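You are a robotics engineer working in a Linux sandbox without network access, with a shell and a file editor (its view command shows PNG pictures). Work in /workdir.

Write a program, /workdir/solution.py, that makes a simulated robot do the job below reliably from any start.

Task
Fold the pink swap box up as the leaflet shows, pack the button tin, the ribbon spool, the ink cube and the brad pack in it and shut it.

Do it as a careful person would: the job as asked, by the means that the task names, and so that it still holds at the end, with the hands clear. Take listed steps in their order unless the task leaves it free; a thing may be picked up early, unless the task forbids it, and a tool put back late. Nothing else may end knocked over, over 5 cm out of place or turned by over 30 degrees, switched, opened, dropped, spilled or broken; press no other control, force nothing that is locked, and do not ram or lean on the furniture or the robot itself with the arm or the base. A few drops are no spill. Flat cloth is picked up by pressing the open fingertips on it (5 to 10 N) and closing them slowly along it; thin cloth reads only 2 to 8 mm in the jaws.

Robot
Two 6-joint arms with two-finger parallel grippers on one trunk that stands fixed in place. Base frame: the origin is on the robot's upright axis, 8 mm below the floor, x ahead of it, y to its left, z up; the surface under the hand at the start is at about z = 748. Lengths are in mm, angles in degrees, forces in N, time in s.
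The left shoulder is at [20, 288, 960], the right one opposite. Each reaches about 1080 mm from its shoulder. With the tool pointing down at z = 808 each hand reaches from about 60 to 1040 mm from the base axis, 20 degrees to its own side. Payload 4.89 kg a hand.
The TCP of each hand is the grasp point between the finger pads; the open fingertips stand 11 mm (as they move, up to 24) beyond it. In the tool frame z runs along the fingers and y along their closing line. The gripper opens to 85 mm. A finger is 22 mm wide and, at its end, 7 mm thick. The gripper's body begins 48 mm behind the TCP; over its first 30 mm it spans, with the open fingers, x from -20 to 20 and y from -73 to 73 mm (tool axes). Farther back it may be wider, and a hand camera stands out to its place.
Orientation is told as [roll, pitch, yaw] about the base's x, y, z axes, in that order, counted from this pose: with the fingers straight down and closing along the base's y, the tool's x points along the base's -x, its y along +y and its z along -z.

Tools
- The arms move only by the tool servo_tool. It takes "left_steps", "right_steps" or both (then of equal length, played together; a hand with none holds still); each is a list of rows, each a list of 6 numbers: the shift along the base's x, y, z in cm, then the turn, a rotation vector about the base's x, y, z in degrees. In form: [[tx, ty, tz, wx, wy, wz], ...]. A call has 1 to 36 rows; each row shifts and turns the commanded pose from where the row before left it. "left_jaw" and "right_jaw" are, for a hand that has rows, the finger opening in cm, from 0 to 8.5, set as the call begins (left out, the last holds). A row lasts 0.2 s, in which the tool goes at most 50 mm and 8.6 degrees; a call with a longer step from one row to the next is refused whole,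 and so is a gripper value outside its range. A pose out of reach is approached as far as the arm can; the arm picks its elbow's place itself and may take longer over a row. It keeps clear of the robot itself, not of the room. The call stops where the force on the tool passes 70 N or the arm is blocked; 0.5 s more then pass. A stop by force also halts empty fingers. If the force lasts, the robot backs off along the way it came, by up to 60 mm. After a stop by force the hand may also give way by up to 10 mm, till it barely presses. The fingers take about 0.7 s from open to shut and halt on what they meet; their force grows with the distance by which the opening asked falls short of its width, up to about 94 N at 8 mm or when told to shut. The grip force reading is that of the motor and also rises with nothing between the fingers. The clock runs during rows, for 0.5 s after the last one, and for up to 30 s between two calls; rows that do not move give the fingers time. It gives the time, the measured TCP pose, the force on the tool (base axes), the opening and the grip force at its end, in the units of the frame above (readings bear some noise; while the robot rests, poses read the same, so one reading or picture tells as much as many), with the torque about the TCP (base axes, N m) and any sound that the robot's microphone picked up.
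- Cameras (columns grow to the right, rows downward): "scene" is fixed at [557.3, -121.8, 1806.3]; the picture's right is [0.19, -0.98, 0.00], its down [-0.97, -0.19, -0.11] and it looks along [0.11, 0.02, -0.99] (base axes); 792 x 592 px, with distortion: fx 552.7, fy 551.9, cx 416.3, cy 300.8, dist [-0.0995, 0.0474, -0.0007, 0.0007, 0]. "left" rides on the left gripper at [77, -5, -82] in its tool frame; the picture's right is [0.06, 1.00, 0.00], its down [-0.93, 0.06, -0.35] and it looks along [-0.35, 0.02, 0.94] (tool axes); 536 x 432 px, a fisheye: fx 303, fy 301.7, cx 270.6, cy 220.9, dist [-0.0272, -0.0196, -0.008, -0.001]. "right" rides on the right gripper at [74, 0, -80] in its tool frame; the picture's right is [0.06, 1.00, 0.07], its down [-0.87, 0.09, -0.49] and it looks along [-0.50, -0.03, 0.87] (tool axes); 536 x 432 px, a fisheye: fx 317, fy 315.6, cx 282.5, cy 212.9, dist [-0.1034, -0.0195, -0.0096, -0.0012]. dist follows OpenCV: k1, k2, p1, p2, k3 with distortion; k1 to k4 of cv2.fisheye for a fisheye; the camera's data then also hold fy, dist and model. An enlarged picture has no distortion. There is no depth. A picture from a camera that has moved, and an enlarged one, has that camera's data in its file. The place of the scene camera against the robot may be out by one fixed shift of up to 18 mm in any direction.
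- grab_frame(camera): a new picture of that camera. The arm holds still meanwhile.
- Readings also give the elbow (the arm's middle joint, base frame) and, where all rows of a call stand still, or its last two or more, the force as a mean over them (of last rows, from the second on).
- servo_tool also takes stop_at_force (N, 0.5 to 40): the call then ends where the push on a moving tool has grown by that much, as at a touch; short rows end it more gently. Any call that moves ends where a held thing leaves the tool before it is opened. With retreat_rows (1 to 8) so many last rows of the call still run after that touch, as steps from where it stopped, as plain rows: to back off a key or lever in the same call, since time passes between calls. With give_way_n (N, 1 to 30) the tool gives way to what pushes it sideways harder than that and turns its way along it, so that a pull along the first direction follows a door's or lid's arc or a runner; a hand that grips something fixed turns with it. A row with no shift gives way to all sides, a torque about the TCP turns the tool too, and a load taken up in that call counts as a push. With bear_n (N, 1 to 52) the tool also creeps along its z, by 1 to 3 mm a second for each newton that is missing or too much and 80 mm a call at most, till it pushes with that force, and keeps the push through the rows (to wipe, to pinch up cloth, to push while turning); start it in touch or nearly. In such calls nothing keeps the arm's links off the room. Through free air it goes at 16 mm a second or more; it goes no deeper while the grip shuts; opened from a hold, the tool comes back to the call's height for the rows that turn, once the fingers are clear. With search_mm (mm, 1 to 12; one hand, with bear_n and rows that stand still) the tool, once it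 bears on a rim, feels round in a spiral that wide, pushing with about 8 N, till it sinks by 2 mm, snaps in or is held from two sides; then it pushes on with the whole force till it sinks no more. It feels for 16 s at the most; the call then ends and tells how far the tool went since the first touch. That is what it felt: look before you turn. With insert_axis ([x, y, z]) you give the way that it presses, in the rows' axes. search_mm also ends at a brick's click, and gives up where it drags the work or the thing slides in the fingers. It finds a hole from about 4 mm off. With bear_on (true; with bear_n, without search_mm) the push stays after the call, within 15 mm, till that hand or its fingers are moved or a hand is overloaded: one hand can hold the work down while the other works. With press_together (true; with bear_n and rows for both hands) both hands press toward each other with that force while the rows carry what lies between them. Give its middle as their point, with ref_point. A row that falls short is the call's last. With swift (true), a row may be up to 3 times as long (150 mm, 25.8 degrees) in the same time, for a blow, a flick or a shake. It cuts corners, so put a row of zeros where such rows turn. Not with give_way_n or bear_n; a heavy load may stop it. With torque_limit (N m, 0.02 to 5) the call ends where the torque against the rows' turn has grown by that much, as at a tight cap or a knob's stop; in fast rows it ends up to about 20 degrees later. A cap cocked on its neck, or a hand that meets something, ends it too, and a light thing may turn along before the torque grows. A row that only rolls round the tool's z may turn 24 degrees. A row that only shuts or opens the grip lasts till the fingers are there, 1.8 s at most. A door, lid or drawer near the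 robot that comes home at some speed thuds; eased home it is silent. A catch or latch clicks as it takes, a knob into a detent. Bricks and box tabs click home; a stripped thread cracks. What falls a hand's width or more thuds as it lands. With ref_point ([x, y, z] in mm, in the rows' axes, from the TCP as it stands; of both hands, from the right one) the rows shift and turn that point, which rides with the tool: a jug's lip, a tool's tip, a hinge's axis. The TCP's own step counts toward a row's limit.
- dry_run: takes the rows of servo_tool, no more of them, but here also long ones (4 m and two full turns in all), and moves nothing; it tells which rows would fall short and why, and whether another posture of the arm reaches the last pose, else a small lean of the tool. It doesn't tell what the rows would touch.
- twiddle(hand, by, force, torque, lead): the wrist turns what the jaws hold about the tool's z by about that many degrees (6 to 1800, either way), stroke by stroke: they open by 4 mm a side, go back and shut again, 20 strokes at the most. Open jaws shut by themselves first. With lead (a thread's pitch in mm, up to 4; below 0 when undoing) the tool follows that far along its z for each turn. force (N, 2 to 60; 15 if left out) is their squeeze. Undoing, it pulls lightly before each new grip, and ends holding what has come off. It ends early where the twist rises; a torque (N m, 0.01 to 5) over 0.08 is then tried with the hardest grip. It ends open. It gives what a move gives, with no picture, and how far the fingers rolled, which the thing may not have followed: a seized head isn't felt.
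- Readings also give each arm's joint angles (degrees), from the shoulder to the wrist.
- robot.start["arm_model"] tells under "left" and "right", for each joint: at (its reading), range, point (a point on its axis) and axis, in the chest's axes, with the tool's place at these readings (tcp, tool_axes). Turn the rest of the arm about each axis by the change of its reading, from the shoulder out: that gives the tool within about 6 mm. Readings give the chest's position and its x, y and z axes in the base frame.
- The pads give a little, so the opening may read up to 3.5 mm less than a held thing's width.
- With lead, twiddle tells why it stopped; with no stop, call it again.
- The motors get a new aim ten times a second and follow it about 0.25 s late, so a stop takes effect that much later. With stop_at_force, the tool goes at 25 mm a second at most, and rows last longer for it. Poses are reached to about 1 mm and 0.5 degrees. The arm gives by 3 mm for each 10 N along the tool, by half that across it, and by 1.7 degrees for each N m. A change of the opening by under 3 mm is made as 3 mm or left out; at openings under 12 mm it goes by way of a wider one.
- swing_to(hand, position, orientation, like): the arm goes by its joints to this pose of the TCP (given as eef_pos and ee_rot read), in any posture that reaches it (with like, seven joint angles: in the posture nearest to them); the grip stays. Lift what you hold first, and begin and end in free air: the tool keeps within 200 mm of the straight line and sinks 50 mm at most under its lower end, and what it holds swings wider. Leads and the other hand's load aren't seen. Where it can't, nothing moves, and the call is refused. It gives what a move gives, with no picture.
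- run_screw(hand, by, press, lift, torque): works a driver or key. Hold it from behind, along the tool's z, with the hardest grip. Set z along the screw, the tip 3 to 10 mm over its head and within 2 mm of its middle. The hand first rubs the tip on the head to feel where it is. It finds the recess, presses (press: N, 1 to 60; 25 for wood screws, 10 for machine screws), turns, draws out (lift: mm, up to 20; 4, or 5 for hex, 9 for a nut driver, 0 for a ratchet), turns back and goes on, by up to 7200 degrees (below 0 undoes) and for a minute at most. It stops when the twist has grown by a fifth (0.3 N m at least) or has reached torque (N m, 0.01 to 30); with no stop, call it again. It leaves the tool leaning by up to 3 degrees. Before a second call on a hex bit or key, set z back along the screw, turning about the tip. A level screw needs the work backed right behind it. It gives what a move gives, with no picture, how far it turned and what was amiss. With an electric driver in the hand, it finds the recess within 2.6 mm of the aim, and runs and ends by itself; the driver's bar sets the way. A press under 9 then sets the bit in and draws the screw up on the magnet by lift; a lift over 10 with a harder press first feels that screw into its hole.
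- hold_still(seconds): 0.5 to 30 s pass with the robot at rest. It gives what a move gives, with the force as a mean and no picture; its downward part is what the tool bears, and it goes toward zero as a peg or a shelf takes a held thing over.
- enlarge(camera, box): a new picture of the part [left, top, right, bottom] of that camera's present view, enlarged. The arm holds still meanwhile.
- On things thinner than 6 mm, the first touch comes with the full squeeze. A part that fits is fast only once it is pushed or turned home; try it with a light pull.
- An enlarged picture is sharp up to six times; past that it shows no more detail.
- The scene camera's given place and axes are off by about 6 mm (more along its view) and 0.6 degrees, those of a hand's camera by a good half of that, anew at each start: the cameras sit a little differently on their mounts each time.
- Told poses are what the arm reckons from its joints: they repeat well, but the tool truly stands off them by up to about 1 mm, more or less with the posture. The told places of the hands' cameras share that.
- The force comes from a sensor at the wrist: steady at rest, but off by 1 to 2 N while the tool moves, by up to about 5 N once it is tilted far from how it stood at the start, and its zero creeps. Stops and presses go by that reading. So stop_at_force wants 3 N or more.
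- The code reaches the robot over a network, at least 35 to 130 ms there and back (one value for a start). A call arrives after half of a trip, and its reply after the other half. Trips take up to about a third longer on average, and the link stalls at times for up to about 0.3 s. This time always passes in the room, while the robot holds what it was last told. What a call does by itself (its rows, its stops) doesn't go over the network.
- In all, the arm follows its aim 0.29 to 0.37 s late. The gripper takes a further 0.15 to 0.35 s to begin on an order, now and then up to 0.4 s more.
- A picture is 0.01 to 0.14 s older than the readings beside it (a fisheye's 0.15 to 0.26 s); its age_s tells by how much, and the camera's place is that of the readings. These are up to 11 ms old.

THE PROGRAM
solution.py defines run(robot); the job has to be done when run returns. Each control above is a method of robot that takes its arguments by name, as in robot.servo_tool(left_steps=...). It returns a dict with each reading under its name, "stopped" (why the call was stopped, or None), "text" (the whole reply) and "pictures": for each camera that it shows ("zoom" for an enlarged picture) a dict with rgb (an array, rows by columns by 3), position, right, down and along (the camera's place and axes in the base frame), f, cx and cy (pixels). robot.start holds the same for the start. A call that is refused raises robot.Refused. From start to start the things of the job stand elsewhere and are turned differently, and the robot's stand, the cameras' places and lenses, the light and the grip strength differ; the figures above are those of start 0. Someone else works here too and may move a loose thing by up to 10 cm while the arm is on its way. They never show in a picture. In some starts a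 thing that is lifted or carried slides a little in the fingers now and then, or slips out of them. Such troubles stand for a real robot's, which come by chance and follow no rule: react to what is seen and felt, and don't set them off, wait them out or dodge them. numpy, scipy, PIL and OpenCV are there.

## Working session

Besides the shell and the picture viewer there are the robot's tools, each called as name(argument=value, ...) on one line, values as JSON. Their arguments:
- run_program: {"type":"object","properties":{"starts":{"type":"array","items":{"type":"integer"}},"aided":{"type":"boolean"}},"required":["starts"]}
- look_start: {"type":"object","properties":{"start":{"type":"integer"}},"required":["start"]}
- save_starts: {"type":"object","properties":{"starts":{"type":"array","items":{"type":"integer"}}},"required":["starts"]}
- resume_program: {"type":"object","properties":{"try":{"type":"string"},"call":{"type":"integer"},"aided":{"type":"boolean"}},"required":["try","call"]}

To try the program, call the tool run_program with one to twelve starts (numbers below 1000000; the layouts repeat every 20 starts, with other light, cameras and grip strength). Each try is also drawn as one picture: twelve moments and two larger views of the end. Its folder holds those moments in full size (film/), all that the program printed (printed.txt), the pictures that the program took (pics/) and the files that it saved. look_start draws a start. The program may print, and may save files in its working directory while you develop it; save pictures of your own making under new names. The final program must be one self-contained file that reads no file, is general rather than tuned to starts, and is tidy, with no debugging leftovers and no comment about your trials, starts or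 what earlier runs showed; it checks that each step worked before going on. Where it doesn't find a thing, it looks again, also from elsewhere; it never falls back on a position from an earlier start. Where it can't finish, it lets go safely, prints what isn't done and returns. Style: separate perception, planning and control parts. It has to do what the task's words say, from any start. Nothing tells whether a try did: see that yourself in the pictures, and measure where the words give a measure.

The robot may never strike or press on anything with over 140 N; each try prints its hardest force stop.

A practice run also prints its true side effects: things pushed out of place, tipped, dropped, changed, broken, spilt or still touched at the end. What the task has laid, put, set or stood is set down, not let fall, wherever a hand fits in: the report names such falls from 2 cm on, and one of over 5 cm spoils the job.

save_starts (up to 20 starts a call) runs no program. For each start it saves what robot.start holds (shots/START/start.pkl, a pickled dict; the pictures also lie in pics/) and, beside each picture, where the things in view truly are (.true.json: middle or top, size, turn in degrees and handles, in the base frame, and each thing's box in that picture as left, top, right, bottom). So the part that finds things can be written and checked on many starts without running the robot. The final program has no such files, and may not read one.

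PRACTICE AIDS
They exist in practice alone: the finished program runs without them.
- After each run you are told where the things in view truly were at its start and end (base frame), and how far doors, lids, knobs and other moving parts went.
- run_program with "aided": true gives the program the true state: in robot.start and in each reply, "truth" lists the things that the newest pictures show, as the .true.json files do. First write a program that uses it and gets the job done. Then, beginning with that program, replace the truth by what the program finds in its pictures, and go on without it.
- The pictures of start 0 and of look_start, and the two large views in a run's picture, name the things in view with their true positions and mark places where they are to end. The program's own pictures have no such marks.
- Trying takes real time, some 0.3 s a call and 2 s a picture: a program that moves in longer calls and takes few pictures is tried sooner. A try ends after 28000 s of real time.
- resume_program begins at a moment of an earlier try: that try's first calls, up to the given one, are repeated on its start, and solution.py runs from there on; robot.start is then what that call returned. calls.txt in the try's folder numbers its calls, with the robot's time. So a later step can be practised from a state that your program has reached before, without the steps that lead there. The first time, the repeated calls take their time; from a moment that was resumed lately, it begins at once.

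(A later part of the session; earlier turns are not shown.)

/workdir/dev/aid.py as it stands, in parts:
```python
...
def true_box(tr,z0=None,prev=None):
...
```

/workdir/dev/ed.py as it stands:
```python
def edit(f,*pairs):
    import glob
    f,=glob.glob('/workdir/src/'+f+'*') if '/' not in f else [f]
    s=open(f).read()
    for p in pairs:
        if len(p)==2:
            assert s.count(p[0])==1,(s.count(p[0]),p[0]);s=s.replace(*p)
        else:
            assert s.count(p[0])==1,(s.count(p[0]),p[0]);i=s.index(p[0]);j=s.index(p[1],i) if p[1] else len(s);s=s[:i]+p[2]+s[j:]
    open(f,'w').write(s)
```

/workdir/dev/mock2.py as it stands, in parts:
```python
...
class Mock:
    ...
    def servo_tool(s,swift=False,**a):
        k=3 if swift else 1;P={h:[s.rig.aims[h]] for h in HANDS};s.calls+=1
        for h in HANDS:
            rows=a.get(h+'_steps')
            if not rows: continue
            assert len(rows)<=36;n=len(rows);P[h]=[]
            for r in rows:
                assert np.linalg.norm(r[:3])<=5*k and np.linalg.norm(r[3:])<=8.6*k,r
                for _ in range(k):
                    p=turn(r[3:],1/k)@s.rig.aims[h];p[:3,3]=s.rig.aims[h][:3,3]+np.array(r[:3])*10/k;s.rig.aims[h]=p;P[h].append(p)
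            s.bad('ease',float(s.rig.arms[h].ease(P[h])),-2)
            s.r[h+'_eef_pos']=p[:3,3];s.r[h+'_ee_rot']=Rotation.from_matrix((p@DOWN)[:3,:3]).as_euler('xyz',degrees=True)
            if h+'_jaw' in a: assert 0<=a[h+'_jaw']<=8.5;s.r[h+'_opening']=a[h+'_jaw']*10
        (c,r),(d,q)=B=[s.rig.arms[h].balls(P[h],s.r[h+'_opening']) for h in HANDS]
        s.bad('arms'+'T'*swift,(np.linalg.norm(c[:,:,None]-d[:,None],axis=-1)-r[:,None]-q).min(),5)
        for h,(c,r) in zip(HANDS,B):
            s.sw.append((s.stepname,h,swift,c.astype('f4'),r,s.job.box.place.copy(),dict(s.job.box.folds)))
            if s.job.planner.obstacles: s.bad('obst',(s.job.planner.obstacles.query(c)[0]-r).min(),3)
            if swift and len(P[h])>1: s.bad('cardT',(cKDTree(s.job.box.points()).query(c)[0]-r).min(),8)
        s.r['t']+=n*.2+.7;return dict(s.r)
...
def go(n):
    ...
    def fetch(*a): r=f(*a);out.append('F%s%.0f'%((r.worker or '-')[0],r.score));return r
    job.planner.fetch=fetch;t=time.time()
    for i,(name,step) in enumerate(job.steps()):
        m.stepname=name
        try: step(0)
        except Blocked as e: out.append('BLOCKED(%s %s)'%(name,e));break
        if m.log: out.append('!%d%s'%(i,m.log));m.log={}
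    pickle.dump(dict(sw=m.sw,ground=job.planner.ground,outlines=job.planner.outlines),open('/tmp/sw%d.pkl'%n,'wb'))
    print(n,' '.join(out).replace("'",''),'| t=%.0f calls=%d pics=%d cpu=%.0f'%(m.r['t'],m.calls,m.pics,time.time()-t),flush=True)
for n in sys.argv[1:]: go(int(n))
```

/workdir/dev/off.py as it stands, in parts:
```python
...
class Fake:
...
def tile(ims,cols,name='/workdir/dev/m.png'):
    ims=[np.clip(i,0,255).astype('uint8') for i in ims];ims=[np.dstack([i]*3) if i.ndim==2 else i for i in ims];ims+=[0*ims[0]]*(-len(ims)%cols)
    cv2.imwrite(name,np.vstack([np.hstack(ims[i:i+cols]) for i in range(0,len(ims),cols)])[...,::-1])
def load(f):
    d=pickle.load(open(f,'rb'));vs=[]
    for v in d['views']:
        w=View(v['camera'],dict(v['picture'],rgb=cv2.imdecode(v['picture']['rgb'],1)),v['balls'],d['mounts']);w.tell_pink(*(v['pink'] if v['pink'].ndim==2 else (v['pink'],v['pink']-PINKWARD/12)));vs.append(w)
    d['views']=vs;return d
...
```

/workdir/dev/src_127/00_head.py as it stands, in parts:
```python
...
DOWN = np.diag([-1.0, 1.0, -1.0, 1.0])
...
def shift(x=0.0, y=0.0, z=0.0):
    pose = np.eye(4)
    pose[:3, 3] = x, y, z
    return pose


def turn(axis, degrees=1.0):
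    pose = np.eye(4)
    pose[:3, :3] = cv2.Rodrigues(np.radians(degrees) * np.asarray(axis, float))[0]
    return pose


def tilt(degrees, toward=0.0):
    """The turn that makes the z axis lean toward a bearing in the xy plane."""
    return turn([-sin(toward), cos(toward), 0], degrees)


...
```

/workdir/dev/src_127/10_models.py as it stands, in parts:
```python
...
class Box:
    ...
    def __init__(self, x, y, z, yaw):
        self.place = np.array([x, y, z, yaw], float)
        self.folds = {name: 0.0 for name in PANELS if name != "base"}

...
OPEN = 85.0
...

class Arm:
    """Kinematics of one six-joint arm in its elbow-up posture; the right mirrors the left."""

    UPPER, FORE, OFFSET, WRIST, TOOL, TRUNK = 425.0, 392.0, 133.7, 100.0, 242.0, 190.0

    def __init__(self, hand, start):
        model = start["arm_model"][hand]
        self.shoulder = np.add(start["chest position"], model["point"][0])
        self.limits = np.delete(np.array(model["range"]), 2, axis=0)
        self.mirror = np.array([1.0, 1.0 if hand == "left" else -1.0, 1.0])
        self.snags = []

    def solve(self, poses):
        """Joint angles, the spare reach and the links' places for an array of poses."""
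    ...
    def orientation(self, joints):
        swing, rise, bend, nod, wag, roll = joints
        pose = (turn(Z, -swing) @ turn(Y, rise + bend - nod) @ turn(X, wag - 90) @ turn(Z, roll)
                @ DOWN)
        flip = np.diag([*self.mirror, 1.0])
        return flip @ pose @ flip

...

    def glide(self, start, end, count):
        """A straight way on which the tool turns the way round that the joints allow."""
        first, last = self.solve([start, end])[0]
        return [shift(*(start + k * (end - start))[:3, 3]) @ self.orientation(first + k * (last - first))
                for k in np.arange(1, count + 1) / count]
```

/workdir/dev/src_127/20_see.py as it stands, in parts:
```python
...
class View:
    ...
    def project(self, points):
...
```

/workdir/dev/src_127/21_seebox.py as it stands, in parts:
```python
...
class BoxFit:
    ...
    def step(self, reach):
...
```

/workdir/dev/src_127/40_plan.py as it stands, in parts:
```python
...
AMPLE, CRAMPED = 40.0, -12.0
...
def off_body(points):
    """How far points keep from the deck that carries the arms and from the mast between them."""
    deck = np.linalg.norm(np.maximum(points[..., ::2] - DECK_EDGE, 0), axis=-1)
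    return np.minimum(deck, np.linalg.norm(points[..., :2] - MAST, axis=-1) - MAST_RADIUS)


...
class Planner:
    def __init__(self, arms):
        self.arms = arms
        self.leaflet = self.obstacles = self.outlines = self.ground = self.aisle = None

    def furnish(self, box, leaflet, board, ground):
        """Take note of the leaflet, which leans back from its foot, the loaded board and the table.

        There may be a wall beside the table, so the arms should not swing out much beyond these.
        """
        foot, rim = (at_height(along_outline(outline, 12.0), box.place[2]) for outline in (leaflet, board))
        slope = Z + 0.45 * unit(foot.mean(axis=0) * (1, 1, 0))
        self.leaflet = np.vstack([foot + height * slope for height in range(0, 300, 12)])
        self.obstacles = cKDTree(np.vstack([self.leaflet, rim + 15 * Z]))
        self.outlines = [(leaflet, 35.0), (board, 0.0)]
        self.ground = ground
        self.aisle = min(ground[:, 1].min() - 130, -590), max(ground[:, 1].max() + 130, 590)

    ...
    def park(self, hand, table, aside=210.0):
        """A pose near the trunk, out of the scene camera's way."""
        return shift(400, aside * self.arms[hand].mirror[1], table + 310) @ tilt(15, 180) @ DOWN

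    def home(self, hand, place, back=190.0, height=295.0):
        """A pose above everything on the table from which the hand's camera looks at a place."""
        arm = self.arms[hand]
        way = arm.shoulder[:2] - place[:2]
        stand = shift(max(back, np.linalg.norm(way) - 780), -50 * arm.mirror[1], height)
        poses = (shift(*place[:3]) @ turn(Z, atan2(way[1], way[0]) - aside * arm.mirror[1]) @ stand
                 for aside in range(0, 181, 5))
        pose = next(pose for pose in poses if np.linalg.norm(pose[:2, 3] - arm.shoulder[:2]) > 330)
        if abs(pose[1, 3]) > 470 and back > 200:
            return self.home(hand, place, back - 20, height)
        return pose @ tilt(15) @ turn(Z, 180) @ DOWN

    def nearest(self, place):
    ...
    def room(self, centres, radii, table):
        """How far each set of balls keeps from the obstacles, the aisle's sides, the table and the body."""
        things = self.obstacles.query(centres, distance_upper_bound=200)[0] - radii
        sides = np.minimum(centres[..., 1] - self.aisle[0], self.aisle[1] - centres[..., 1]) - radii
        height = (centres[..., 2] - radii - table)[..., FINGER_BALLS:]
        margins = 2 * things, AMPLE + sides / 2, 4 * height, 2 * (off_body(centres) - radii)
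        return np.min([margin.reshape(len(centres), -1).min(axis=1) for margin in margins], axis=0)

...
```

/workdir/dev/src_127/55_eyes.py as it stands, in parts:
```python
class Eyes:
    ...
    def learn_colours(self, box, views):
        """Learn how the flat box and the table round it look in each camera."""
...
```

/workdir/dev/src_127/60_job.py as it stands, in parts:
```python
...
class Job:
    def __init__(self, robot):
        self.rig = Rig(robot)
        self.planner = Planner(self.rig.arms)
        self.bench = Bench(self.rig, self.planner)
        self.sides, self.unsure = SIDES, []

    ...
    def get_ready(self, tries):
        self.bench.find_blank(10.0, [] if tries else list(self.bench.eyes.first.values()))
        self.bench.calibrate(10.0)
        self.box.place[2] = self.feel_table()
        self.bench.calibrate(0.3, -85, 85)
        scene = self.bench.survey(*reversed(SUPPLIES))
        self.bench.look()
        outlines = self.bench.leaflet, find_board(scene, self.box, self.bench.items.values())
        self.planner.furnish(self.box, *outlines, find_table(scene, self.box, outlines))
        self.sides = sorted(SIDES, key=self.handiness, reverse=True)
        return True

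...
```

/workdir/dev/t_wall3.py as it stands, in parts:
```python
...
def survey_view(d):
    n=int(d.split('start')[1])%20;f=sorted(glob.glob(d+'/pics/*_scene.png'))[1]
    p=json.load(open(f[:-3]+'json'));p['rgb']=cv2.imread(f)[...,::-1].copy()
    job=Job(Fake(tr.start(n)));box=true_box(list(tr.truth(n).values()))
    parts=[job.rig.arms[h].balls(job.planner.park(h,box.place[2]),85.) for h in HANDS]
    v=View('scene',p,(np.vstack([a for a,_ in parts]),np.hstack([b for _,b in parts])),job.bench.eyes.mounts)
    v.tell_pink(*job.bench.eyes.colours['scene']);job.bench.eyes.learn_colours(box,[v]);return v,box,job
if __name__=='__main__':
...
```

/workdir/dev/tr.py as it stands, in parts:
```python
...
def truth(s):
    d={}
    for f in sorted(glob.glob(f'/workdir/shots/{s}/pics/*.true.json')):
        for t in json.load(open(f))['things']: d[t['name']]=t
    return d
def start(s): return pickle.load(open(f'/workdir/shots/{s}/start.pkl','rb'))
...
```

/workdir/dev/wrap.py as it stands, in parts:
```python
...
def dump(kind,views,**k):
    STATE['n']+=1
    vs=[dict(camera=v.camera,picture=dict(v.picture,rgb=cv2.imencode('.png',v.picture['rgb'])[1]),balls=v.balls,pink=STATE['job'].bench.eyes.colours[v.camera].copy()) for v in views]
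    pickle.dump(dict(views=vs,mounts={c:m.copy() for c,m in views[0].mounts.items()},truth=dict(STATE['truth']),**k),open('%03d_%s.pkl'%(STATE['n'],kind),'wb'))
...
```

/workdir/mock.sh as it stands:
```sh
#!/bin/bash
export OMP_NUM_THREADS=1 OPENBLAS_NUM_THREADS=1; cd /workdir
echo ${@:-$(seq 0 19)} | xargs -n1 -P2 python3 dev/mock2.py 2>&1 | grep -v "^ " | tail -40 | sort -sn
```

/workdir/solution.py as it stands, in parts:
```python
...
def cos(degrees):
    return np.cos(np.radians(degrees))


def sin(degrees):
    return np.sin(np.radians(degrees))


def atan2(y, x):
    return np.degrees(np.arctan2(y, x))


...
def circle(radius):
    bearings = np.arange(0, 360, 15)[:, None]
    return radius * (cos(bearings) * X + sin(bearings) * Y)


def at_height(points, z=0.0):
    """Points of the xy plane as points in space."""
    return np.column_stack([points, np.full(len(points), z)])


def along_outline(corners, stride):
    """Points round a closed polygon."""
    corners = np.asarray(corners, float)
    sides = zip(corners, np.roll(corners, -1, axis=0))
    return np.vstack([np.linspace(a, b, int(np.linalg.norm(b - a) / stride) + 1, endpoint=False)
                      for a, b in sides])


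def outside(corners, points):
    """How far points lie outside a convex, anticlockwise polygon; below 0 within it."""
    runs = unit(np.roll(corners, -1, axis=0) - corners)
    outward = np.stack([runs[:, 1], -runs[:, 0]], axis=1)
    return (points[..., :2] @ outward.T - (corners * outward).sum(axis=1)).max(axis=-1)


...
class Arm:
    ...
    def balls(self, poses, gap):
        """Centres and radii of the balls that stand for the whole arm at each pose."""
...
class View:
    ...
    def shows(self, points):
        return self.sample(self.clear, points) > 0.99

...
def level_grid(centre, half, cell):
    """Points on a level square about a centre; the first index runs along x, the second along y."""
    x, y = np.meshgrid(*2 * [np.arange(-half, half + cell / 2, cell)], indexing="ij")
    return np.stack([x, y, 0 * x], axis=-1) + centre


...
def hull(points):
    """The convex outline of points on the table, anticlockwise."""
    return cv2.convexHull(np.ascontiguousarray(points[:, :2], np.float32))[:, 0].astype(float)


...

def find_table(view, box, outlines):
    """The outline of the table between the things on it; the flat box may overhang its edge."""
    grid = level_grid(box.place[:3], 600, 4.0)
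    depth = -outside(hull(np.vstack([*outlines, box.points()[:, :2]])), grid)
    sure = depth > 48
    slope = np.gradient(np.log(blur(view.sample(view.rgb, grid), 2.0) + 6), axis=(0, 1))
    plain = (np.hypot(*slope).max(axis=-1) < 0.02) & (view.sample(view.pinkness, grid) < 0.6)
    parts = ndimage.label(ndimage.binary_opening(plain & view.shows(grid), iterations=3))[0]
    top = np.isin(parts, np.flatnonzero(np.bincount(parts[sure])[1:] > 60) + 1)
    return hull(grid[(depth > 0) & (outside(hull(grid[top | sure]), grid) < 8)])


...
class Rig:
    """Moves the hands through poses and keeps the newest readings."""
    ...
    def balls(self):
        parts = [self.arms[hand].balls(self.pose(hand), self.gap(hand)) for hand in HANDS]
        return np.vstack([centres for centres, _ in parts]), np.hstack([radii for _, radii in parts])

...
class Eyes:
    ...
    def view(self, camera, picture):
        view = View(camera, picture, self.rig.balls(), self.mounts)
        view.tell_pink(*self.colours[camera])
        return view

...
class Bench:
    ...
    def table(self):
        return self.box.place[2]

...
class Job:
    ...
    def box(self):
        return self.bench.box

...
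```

View /workdir/dev/m.png

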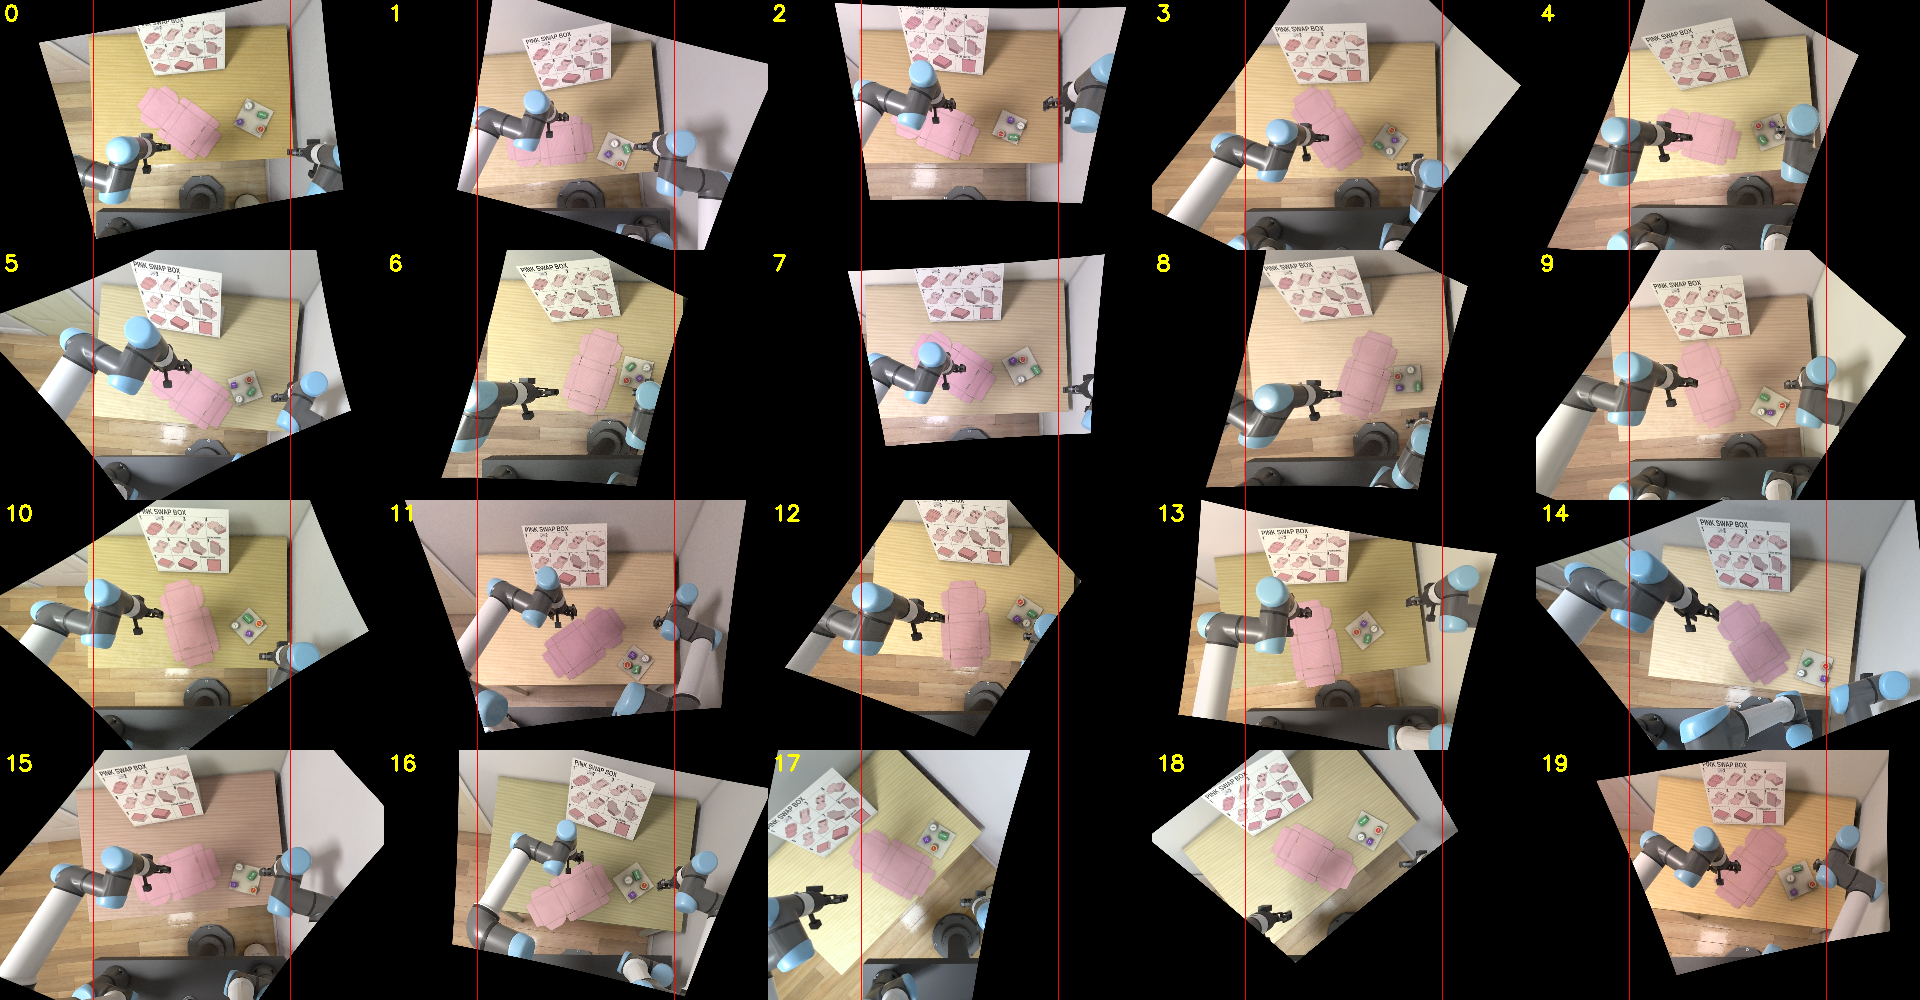

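```bash
cd /workdir && sed -i "s/job.bench.eyes.learn_colours(box,\[v\])/e=job.bench.eyes;e.colours={'scene':e.colours['scene']};e.learn_colours(box,[v])/" dev/t_wall3.py && python3 dev/t_wall3.py && echo ok
```

```text
ok
```

View /workdir/dev/m.png

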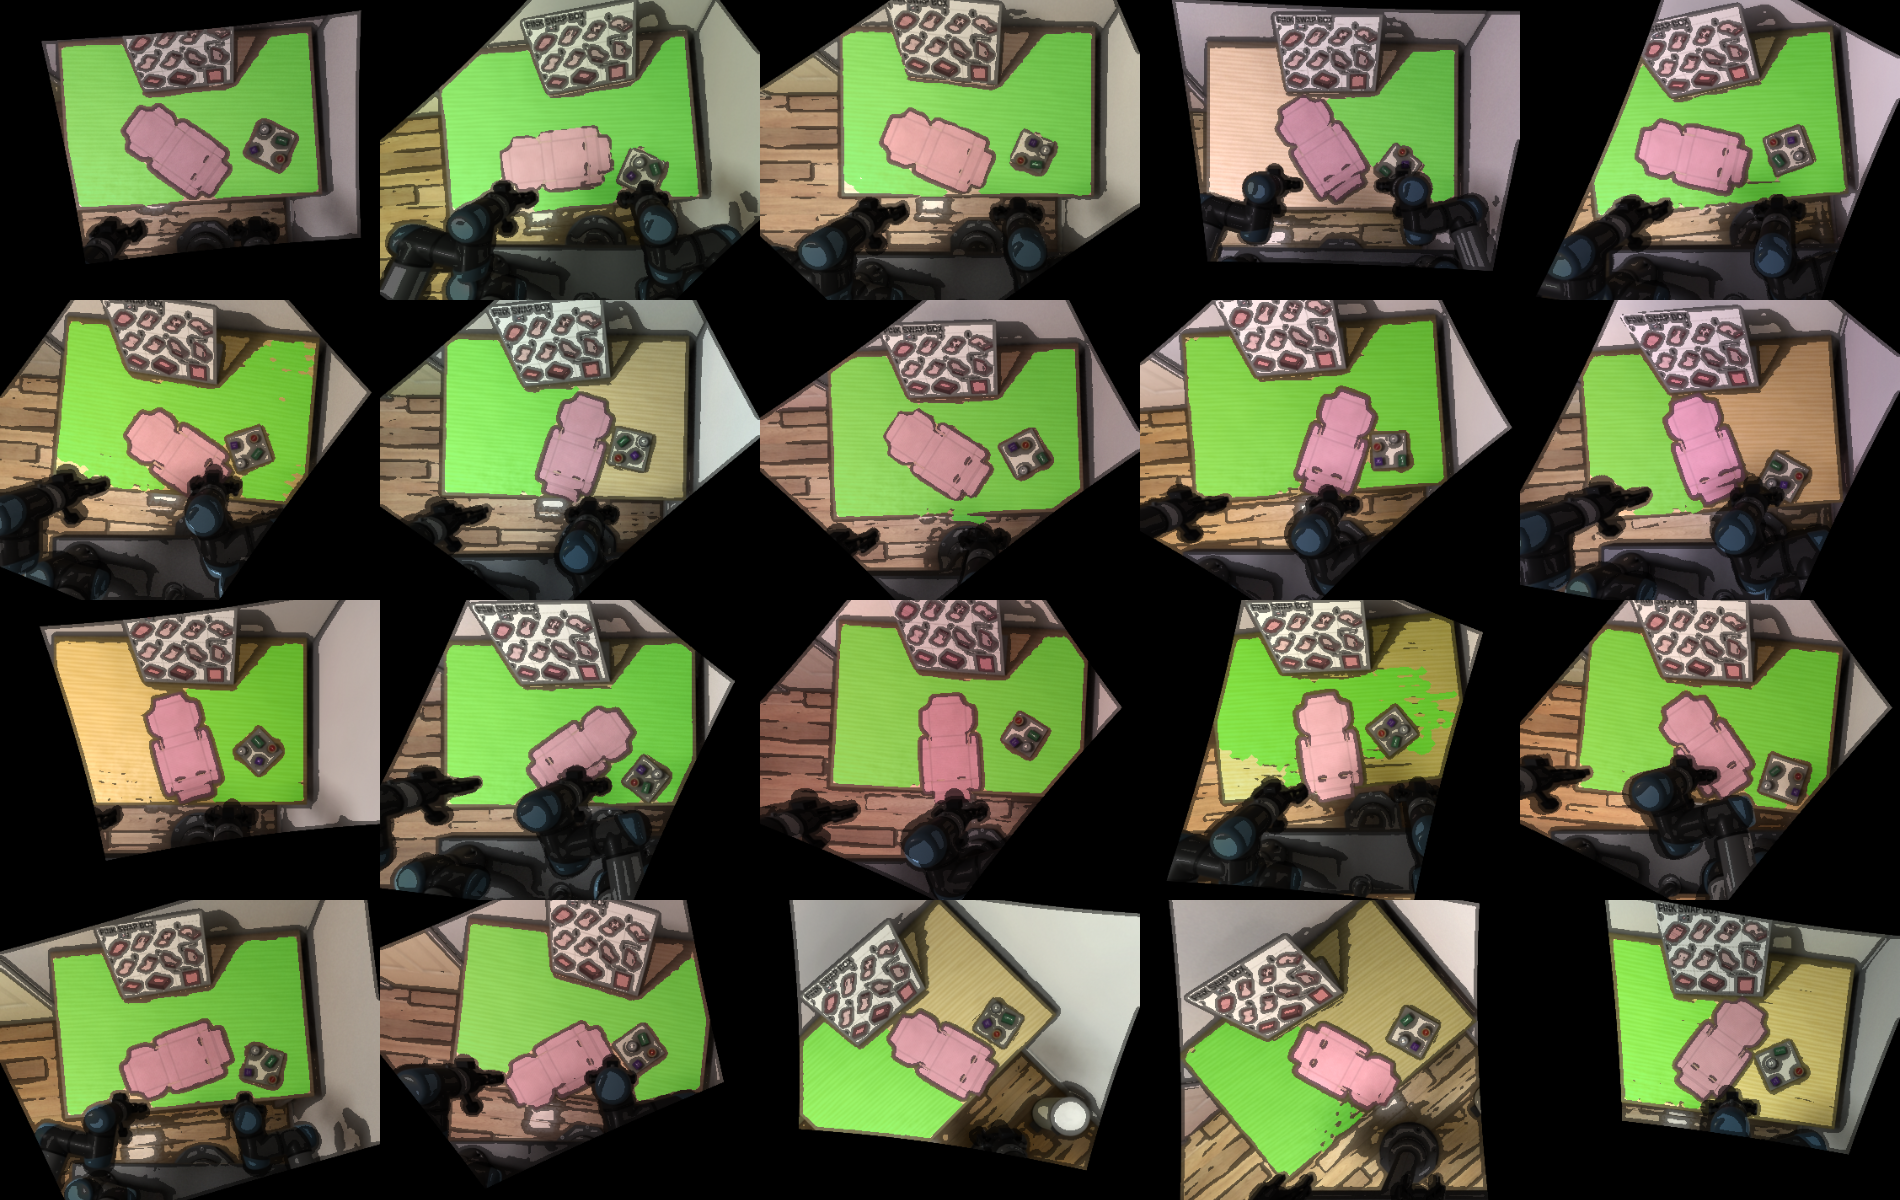

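```bash
cd /workdir && grep -n "def along_outline" -A6 solution.py; grep -n "^def circle" -A4 solution.py; grep -n "HAND_BALLS =\|FINGER_BALLS\b.*=" solution.py; python3 - <<'E'
exec(open('dev/ed.py').read())
edit('22',('''def find_table(view, box, outlines):
    """The outline of the table between the things on it; the flat box may overhang its edge."""
    grid = level_grid(box.place[:3], 600, 4.0)
''','''def find_table(view, box, outlines):
    """The outline of the table between the things on it, and of all that is seen of it.

    The flat box may overhang the table's edge.
    """
    grid = level_grid(box.place[:3], 900, 4.0)
'''),('''    return hull(grid[(depth > 0) & (outside(hull(grid[top | sure]), grid) < 8)])
''','''    whole = hull(grid[top | sure])
    return hull(grid[(depth > 0) & (outside(whole, grid) < 8)]), whole


def find_wall(view, table, height):
    """The wall that runs close along the table's right edge; an edge out of sight is taken too near."""
    rim = at_height(along_outline(table, 6.0), height)
    rim = rim[view.shows(rim[:, None] + circle(24.0)).all(axis=1), :2]
    ways = np.stack([cos(np.arange(0, 360, 0.5)), sin(np.arange(0, 360, 0.5))], axis=-1).reshape(4, -1, 2)
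    extents = (ways @ table.T).max(axis=-1)
    square = np.exp((ways @ rim.T - extents[..., None]) / 6).sum(axis=(0, 2)).argmax()
    right = (extents[:, square].argmin() + 1) % 4
    return Wall(ways[right, square], extents[right, square] + WALL_GAP)
'''))
E
cat > dev/t_wall4.py <<'E'
__name__='x';exec(open('/workdir/dev/t_wall3.py').read())
if 'Wall' not in globals(): Wall=namedtuple('Wall','way distance');WALL_GAP=0
W={}
for d in sorted(glob.glob('runs/12[3478]_start4*')+glob.glob('runs/11[56]_start4*'),key=lambda d:int(d[-3:])%20):
    n=int(d[-3:])%20
    try: view,box,job=survey_view(d)
    except Exception as e: continue
    outl=[o for o,_ in pickle.load(open('/tmp/sw%d.pkl'%n,'rb'))['outlines']]
    g,whole=find_table(view,box,outl);w=find_wall(view,whole,box.place[2]);W.setdefault(n,[]).append((atan2(w.way[1],w.way[0]),w.distance-WALL_GAP-w.way@(500,0)))
    if d.endswith('489'): print('contact beyond edge',w.way@(469,-535)+42-w.distance+WALL_GAP)
T={}
for n,v in W.items():
    a,dd=np.median(v,axis=0);way=np.array([cos(a),sin(a)]);dist=dd+way@(500,0);T[n]=way,dist
    c,r=Rig(Fake(tr.start(n))).balls();sw=pickle.load(open('/tmp/sw%d.pkl'%n,'rb'))['sw'];S={}
    for st,h,swift,cc,rr,_,_ in sw: k=st[:9]+'T'*swift;S[k]=max(S.get(k,-999),round((cc[...,:2]@way+rr).max()-dist))
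    print(n,' '.join('%.0f/%.0f'%x for x in v),'| start %.0f sh %.0f'%((c[:,:2]@way+r).max()-dist,c[-1,:2]@way+70-dist),{k:x for k,x in S.items() if x>15})
pickle.dump(T,open('dev/walls.pkl','wb'))
E
python3 dev/t_wall4.py
```

```text
102:def along_outline(corners, stride):
103-    """Points round a closed polygon."""
104-    corners = np.asarray(corners, float)
105-    sides = zip(corners, np.roll(corners, -1, axis=0))
106-    return np.vstack([np.linspace(a, b, int(np.linalg.norm(b - a) / stride) + 1, endpoint=False)
107-                      for a, b in sides])
108-
92:def circle(radius):
93-    bearings = np.arange(0, 360, 15)[:, None]
94-    return radius * (cos(bearings) * X + sin(bearings) * Y)
95-
96-
245:FINGER_BALLS, HAND_BALLS = 6, 13
contact beyond edge 59.23398814761606
0 -87/571 -87/569 | start 56 sh -106 {'find the T': 41}
1 -85/502 -85/518 -85/480 | start 18 sh -52 {'fold the T': 67, 'fold the ': 67}
2 -90/599 -90/571 | start 28 sh -95 {}
3 -89/528 -90/535 | start -1 sh -44 {}
4 -84/494 -85/479 | start 37 sh -40 {'find the T': 22}
5 -95/597 -96/583 | start 45 sh -62 {'find the T': 32, 'fold the T': 16}
6 -93/598 -90/601 | start -13 sh -98 {}
7 -88/640 -88/639 -88/634 | start 36 sh -161 {'find the T': 20}
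8 -86/653 -85/628 | start -60 sh -184 {}
9 -85/514 -87/497 | start 43 sh -47 {'find the T': 28, 'fold the T': 91, 'fold the ': 91}
10 -89/559 -90/577 -90/581 -89/564 | start 17 sh -83 {'fold the T': 31, 'fold the ': 20, 'pack the T': 16, 'pack the ': 19}
11 -89/583 -90/585 -89/574 -90/569 | start 48 sh -91 {'find the T': 32}
12 -93/645 -93/647 -93/647 -93/660 | start -33 sh -134 {}
13 -84/478 -84/488 -84/512 -84/478 | start 52 sh -46 {'find the T': 39, 'fold the T': 26}
14 -96/734 -96/692 -96/719 -96/708 | start 48 sh -180 {'find the T': 25, 'fold the T': 61, 'fold the ': 66, 'pack the ': 20}
15 -85/541 -85/549 -84/528 -85/560 | start 57 sh -95 {'find the T': 41}
16 -96/642 -96/629 -97/636 -98/629 | start -40 sh -97 {}
17 -45/377 -44/383 -45/359 -44/358 | start -142 sh -314 {}
18 -50/634 -50/628 -50/617 -50/609 | start -157 sh -514 {}
19 -97/690 -97/698 -96/704 -97/700 | start -27 sh -162 {}
```

```bash
cd /workdir && python3 - <<'E'
exec(open('dev/ed.py').read())
edit('10',('''class Arm:
''','''class Wall(namedtuple("Wall", "way distance")):
    """An upright plane: the level way toward it, and how far it is from the robot's axis."""

    GAP = 45.0

    def clearance(self, centres, radii):
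        return self.distance - centres @ self.way - radii


class Arm:
'''),('''        self.snags = []
''','''        self.snags, self.wall = [], Wall(-Y, np.inf)
'''),('''    def glide(self, start, end, count):
        """A straight way on which the tool turns the way round that the joints allow."""
        first, last = self.solve([start, end])[0]
        return [shift(*(start + k * (end - start))[:3, 3]) @ self.orientation(first + k * (last - first))
                for k in np.arange(1, count + 1) / count]
''','''    def shy(self, poses):
        """The poses, each shifted as far as it takes to keep the arm off the room's wall."""
        poses = np.array(poses)
        for _ in range(3):
            depth = np.clip(10 - self.wall.clearance(*self.balls(poses, OPEN)).min(axis=-1), 0, 100)
            if not depth.any():
                break
            poses[..., :3, 3] -= depth[..., None] * self.wall.way
        return poses

    def glide(self, start, end, count):
        """A direct way on which the tool turns the way round that the joints allow."""
        first, last = self.solve([start, end])[0]
        way = [shift(*(start + k * (end - start))[:3, 3]) @ self.orientation(first + k * (last - first))
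               for k in np.arange(1, count + 1) / count]
        return list(self.shy(way))
'''))
edit('22',('''    """The wall that runs close along the table's right edge; an edge out of sight is taken too near."""
''','''    """The room's wall, which runs close along the table's right edge; out of sight it is taken too near."""
'''),('''    rim = rim[view.shows(rim[:, None] + circle(24.0)).all(axis=1), :2]
    ways = np.stack([cos(np.arange(0, 360, 0.5)), sin(np.arange(0, 360, 0.5))], axis=-1).reshape(4, -1, 2)
    extents = (ways @ table.T).max(axis=-1)
    square = np.exp((ways @ rim.T - extents[..., None]) / 6).sum(axis=(0, 2)).argmax()
    right = (extents[:, square].argmin() + 1) % 4
    return Wall(ways[right, square], extents[right, square] + WALL_GAP)
''','''    edges = rim[view.shows(rim[:, None] + circle(24.0)).all(axis=1)]
    bearings = np.arange(0, 360, 0.5).reshape(4, -1, 1)
    ways = cos(bearings) * X + sin(bearings) * Y
    extents = (ways @ rim.T).max(axis=-1)
    square = np.exp((ways @ edges.T - extents[..., None]) / 6).sum(axis=(0, 2)).argmax()
    right = (extents[:, square].argmin() + 1) % 4
    return Wall(ways[right, square], extents[right, square] + Wall.GAP)
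'''))
edit('40',('''        self.leaflet = self.obstacles = self.outlines = self.ground = self.aisle = None
''','''        self.leaflet = self.obstacles = self.outlines = self.ground = self.aisle = self.wall = None
        self.note_wall(Wall(-Y, 0.0))

    def note_wall(self, wall):
        """The room's wall leaves the shoulders some room; till it is seen, it is taken to be that near."""
        least = max(arm.shoulder @ wall.way for arm in self.arms.values()) + 130
        self.wall = wall._replace(distance=max(wall.distance, least))
        for arm in self.arms.values():
            arm.wall = self.wall
'''),('''        There may be a wall beside the table, so the arms should not swing out much beyond these.
''','''        Little is known of the rest of the room, so the arms should not swing out much beyond these.
'''),('''        return shift(400, aside * self.arms[hand].mirror[1], table + 310) @ tilt(15, 180) @ DOWN
''','''        arm = self.arms[hand]
        return arm.shy(shift(400, aside * arm.mirror[1], table + 310) @ tilt(15, 180) @ DOWN)
'''),('''        return pose @ tilt(15) @ turn(Z, 180) @ DOWN
''','''        return arm.shy(pose @ tilt(15) @ turn(Z, 180) @ DOWN)
'''),('''        """How far each set of balls keeps from the obstacles, the aisle's sides, the table and the body."""
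''','''        """How far each set of balls keeps from obstacles, the aisle's sides, the table, body and wall."""
'''),('''        margins = 2 * things, AMPLE + sides / 2, 4 * height, 2 * (off_body(centres) - radii)
''','''        margins = (2 * things, AMPLE + sides / 2, 4 * height, 2 * (off_body(centres) - radii),
                   3 * self.wall.clearance(centres, radii))
'''))
edit('60',('''        self.planner.furnish(self.box, *outlines, find_table(scene, self.box, outlines))
''','''        ground, table = find_table(scene, self.box, outlines)
        self.planner.furnish(self.box, *outlines, ground)
        self.planner.note_wall(find_wall(scene, table, self.bench.table))
'''))
E
grep -n "^OPEN\|OPEN =" src/*.py | head -3
sed -i "s/            if s.job.planner.obstacles: s.bad('obst'/            if s.calls>2: s.bad('wall',s.job.planner.wall.clearance(c,r).min(),8)\n            if s.job.planner.obstacles: s.bad('obst'/" dev/mock2.py
sed -i "s/    print(n,' '.join(out)/    w=job.planner.wall;print(n,'W%.0f\/%.0f'%(atan2(w.way[1],w.way[0]),w.distance-45-500*w.way[0]),' '.join(out)/" dev/mock2.py
cat > dev/lean.py <<'E'


_run = run
def run(robot):
    seen = {"n": 0, "near": 999.0}
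    note, attempt, note_wall = Rig.note, Job.attempt, Planner.note_wall
    def noted(rig, reply):
        note(rig, reply)
        for line in reply["text"].splitlines():
            if ("leant" in line or "blocked" in line or "thud" in line or "hardest press" in line and not line.endswith(" 0 N")) and line not in seen:
                seen[line] = 1
                print(" t=%.0f" % reply["t"], line)
    def attempted(job, step):
        def st(k):
            try:
                ok = step(k)
                if not ok: print(" again", getattr(step, "func", step).__name__, *getattr(step, "args", ()))
                return ok
            except Blocked as e:
                print(" blocked", getattr(step, "func", step).__name__, *getattr(step, "args", ()), "t=%.0f" % job.rig.now["t"], e)
                raise
        return attempt(job, st)
    balls = Rig(robot).balls()
    def walled(planner, wall):
        note_wall(planner, wall)
        if wall.distance: print(" wall %.1f %.0f used %.0f start %.0f" % (atan2(wall.way[1], wall.way[0]), wall.distance, planner.wall.distance, wall.clearance(*balls).min()))
    Rig.note, Job.attempt, Planner.note_wall = noted, attempted, walled
    try:
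        _run(robot)
    finally:
        Rig.note, Job.attempt, Planner.note_wall = note, attempt, note_wall
E
./mock.sh 1 9 14 13 4 10 3 15 17 18
```

```text
src/10_models.py:127:OPEN = 85.0
Traceback (most recent call last):
AssertionError: [0.3293062635788431, 20.173656786711966, 5.827006914387312e-05, -0.1097113719442051, -0.4153700539382984, 1.0737360358798635]
1 W-83/528 l37 l18 r39 l37 l37 l39 l36 l29 r36 r12 l37 l39 S15:25 S-90:33 S15:35 Fr39 Fr39 Fr39 Fr39 l36 | t=485 calls=234 pics=67 cpu=56
3 W-89/552 l37 D[12 -8] r35 l39 l39 r38 l39 l39 r38 r36 r21 D[ 12 -62] l38 l39 S60:24 S-75:33 S30:35 Fr39 Fr39 Fr39 Fr40 l36 | t=508 calls=248 pics=73 cpu=57
4 W-85/500 l37 r35 r39 l38 r39 l39 l38 r38 r37 r21 l22 l39 S150:27 S-210:26 S30:35 Fr39 Fr40 Fr39 Fr39 l35 | t=494 calls=234 pics=67 cpu=63
9 W-80/574 l37 D[ 28 -10] l34 l38 l39 r38 l39 l38 r38 r36 l21 D[  8 -67] l38 l39 S195:27 S-180:28 S-15:35 Fr38 Fr39 Fr39 Fr39 l36 | t=518 calls=248 pics=73 cpu=59
10 W-90/577 l37 D[29 -8] l35 l39 l39 r38 r39 l39 r38 r36 l21 D[-20 -72] l38 l39 S75:23 S-60:37 S45:34 Fr39 Fr39 Fr39 Fr39 l35 | t=519 calls=248 pics=73 cpu=57
13 W-83/493 !0{wall: 4} r37 D[32 10] l35 r39 l39 r38 l38 l38 r38 D[17 12] l32 l21 D[ -2 -15] l37 l39 S-135:36 S45:24 S105:33 Fr39 Fr39 Fr39 Fr39 l36 | t=521 calls=255 pics=76 cpu=50
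15 W-85/552 r37 l35 r39 l39 r38 l39 r38 l38 r37 r7 l38 l39 S0:38 S-150:31 S105:33 Fr39 Fr39 Fr39 Fr37 l36 | t=495 calls=234 pics=67 cpu=52
17 W-45/369 l35 D[-29 -69] l20 r39 l39 r39 l39 l36 l29 r36 r21 l38 l39 S75:37 S-165:35 S75:34 Fl37 Fl39 Fl39 Fl39 l36 | t=505 calls=241 pics=70 cpu=44
18 W-50/617 l22 D[  7 175] l35 l39 r39 l39 r38 r38 l35 l37 l7 r39 r39 S105:30 S-75:31 S-15:27 Fr39 Fr39 Fr39 Fr22 r36 | t=505 calls=241 pics=70 cpu=47
```

```bash
cd /workdir && python3 - <<'E'
exec(open('dev/ed.py').read())
edit('10',('''    def shy(self, poses):
        """The poses, each shifted as far as it takes to keep the arm off the room's wall."""
''','''    def shy(self, poses, keep=10.0):
        """The poses, each shifted as far as it takes for the arm to keep off the room's wall."""
'''),('''np.clip(10 - self.wall''','''np.clip(keep - self.wall'''),('''        return list(self.shy(way))
''','''        return list(self.shy(way, self.wall.clearance(*self.balls([start, end], OPEN)).min(initial=10.0)))
'''))
E
cat > dev/t_wall5.py <<'E'
__name__='x';exec(open('/workdir/dev/t_wall3.py').read())
T=pickle.load(open('dev/walls.pkl','rb'));ims=[];errs=[]
def cases():
    for s in list(range(40))+list(range(200,260)):
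        job=Job(Fake(tr.start(s)));box=true_box(list(tr.truth(s).values()));e=job.bench.eyes;e.learn_colours(box,list(e.first.values()));yield s,e.first['scene'],box
    for d in sorted(glob.glob('runs/12[3478]_start4*')+glob.glob('runs/11[056]_start4*')):
        try: v,box,job=survey_view(d)
        except Exception: continue
        yield int(d[-3:]),v,box
for s,view,box in cases():
    outl=[o for o,_ in pickle.load(open('/tmp/sw%d.pkl'%(s%20),'rb'))['outlines']]
    g,whole=find_table(view,box,outl);w=find_wall(view,whole,box.place[2]);way,dist=T[s%20]
    p=np.array([450,(dist-450*way[0])/way[1],0]);e=w.distance-45-w.way@p;a=atan2(np.cross([*way,0],w.way)[2],way@w.way[:2]);errs.append(e)
    if abs(e)>28 or abs(a)>3.5:
        print(s,'%.0f %.1f'%(e,a),end=' | ');im=view.picture['rgb'].copy()
        for q in view.project(at_height(along_outline(whole,8.) if whole.shape[1]==2 else whole[:,:2],box.place[2])).astype(int): cv2.circle(im,q,2,(255,0,0),-1)
        cv2.putText(im,str(s),(4,40),0,1.4,(255,255,0),3);ims.append(cv2.resize(im,(396,296)))
print(len(errs),np.percentile(errs,[0,5,50,95,100]).round())
if ims: tile(ims[:12],4)
E
python3 dev/t_wall5.py
```

```text
5 122 13.3 | 9 68 7.0 | 12 -30 -3.5 | 16 48 3.7 | 24 32 2.0 | 29 103 7.0 | 32 -55 -5.0 | 35 37 1.0 | 36 -237 -0.7 | 204 39 -0.5 | 216 -12 -6.8 | 219 -33 -1.0 | 240 -20 -4.2 | 244 29 -0.5 | 409 28 -0.0 | 433 28 -0.0 | 172 [-237.  -21.    1.   28.  122.]
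```

View /workdir/dev/m.png

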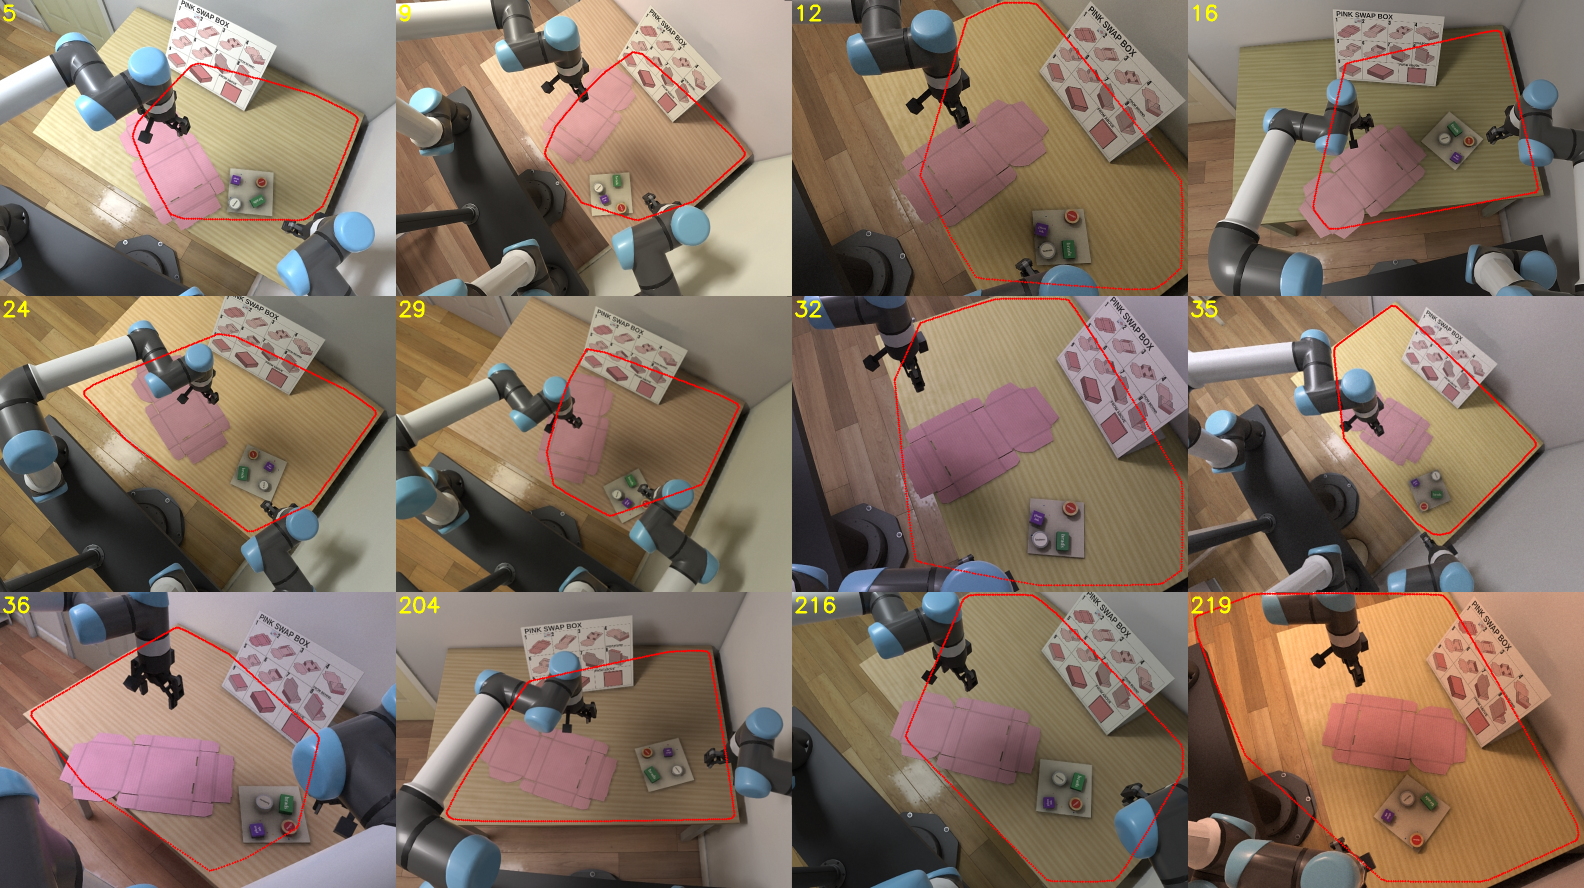

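```bash
cd /workdir && python3 - <<'E'
exec(open('dev/ed.py').read())
edit('22',('''    """The outline of the table between the things on it, and of all that is seen of it.
''','''    """The outline of the table between the things on it, and points round all that is seen of its top.
'''),('''    whole = hull(grid[top | sure])
    return hull(grid[(depth > 0) & (outside(whole, grid) < 8)]), whole
''','''    top |= sure
    between = (depth > 0) & (outside(hull(grid[top]), grid) < 8)
    return hull(grid[between]), grid[top & ~ndimage.binary_erosion(top)]
'''),('def find_wall(view, table, height):','def find_wall(view, rim):'),('''    rim = at_height(along_outline(table, 6.0), height)
''',''))
edit('40',('''    def __init__(self, arms):
        self.arms = arms
''','''    def __init__(self, arms, first_balls):
        self.arms, self.first_balls = arms, first_balls
'''),('''        """The room's wall leaves the shoulders some room; till it is seen, it is taken to be that near."""
        least = max(arm.shoulder @ wall.way for arm in self.arms.values()) + 130
        self.wall = wall._replace(distance=max(wall.distance, least))
''','''        """The wall leaves room for the shoulders and the arms as they first stood; unseen, just that much."""
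        shoulders = np.array([arm.shoulder for arm in self.arms.values()])
        overlap = min(wall.clearance(shoulders, 130).min(), wall.clearance(*self.first_balls).min() + 15, 0)
        self.wall = wall._replace(distance=wall.distance - overlap)
'''))
edit('60',('ground, table = find_table','ground, rim = find_table'),('find_wall(scene, table, self.bench.table)','find_wall(scene, rim)'),('Planner(self.rig.arms)','Planner(self.rig.arms, self.rig.balls())'))
E
sed -i 's/find_wall(view,whole,box.place\[2\])/find_wall(view,whole)/' dev/t_wall5.py && python3 dev/t_wall5.py; ./mock.sh 9 14 5 19 12 16
```

```text
35 37 1.0 | 36 -237 -0.7 | 204 39 -0.5 | 216 -3 4.7 | 219 -30 -0.5 | 244 29 -0.5 | 409 28 -0.0 | 433 28 -0.0 | 172 [-237.  -19.    2.   20.   39.]
5 W-95/595 l37 D[28 38] r35 l39 l39 r25 l38 l39 r38 r36 r21 l38 l39 S45:24 S-75:33 S45:34 Fr39 Fr39 Fr39 Fr38 l35 | t=499 calls=241 pics=70 cpu=65
9 W-84/528 l37 D[ 28 -10] l34 l38 l39 r38 l39 l38 r38 r36 l21 D[  8 -67] l38 l39 S90:23 S-75:33 S-15:35 Fr38 Fr39 Fr39 Fr39 l36 | t=513 calls=248 pics=73 cpu=62
12 W-89/673 l37 r35 l39 l39 r38 r39 l39 r38 l25 l21 D[ 86 -65] r24 r38 S30:38 S-255:25 S105:26 Fr30 Fr39 Fr39 Fr39 r28 | t=512 calls=241 pics=70 cpu=77
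14 W-96/718 l37 D[21  4] r35 l39 l39 r37 r39 l39 r38 D[-12  63] r27 r11 D[ -1 -54] l38 l38 S45:22 S-60:37 S45:34 Fr31 Fr37 Fr29 Fr35 l35 | t=529 calls=255 pics=76 cpu=64
16 W-97/634 l37 l35 r39 l39 l38 l39 r38 l38 D[14 26] r36 r21 D[ 52 -62] l38 l39 S-15:38 S-90:32 S30:35 Fr38 Fr39 Fr39 Fr39 l35 | t=513 calls=248 pics=73 cpu=54
19 W-97/683 l37 r35 l39 r37 l38 r38 l39 r38 l37 l21 D[  -8 -117] r38 r39 S15:34 S-195:30 S90:18 Fr39 Fr39 Fr39 Fr38 r19 | t=512 calls=241 pics=70 cpu=86
```

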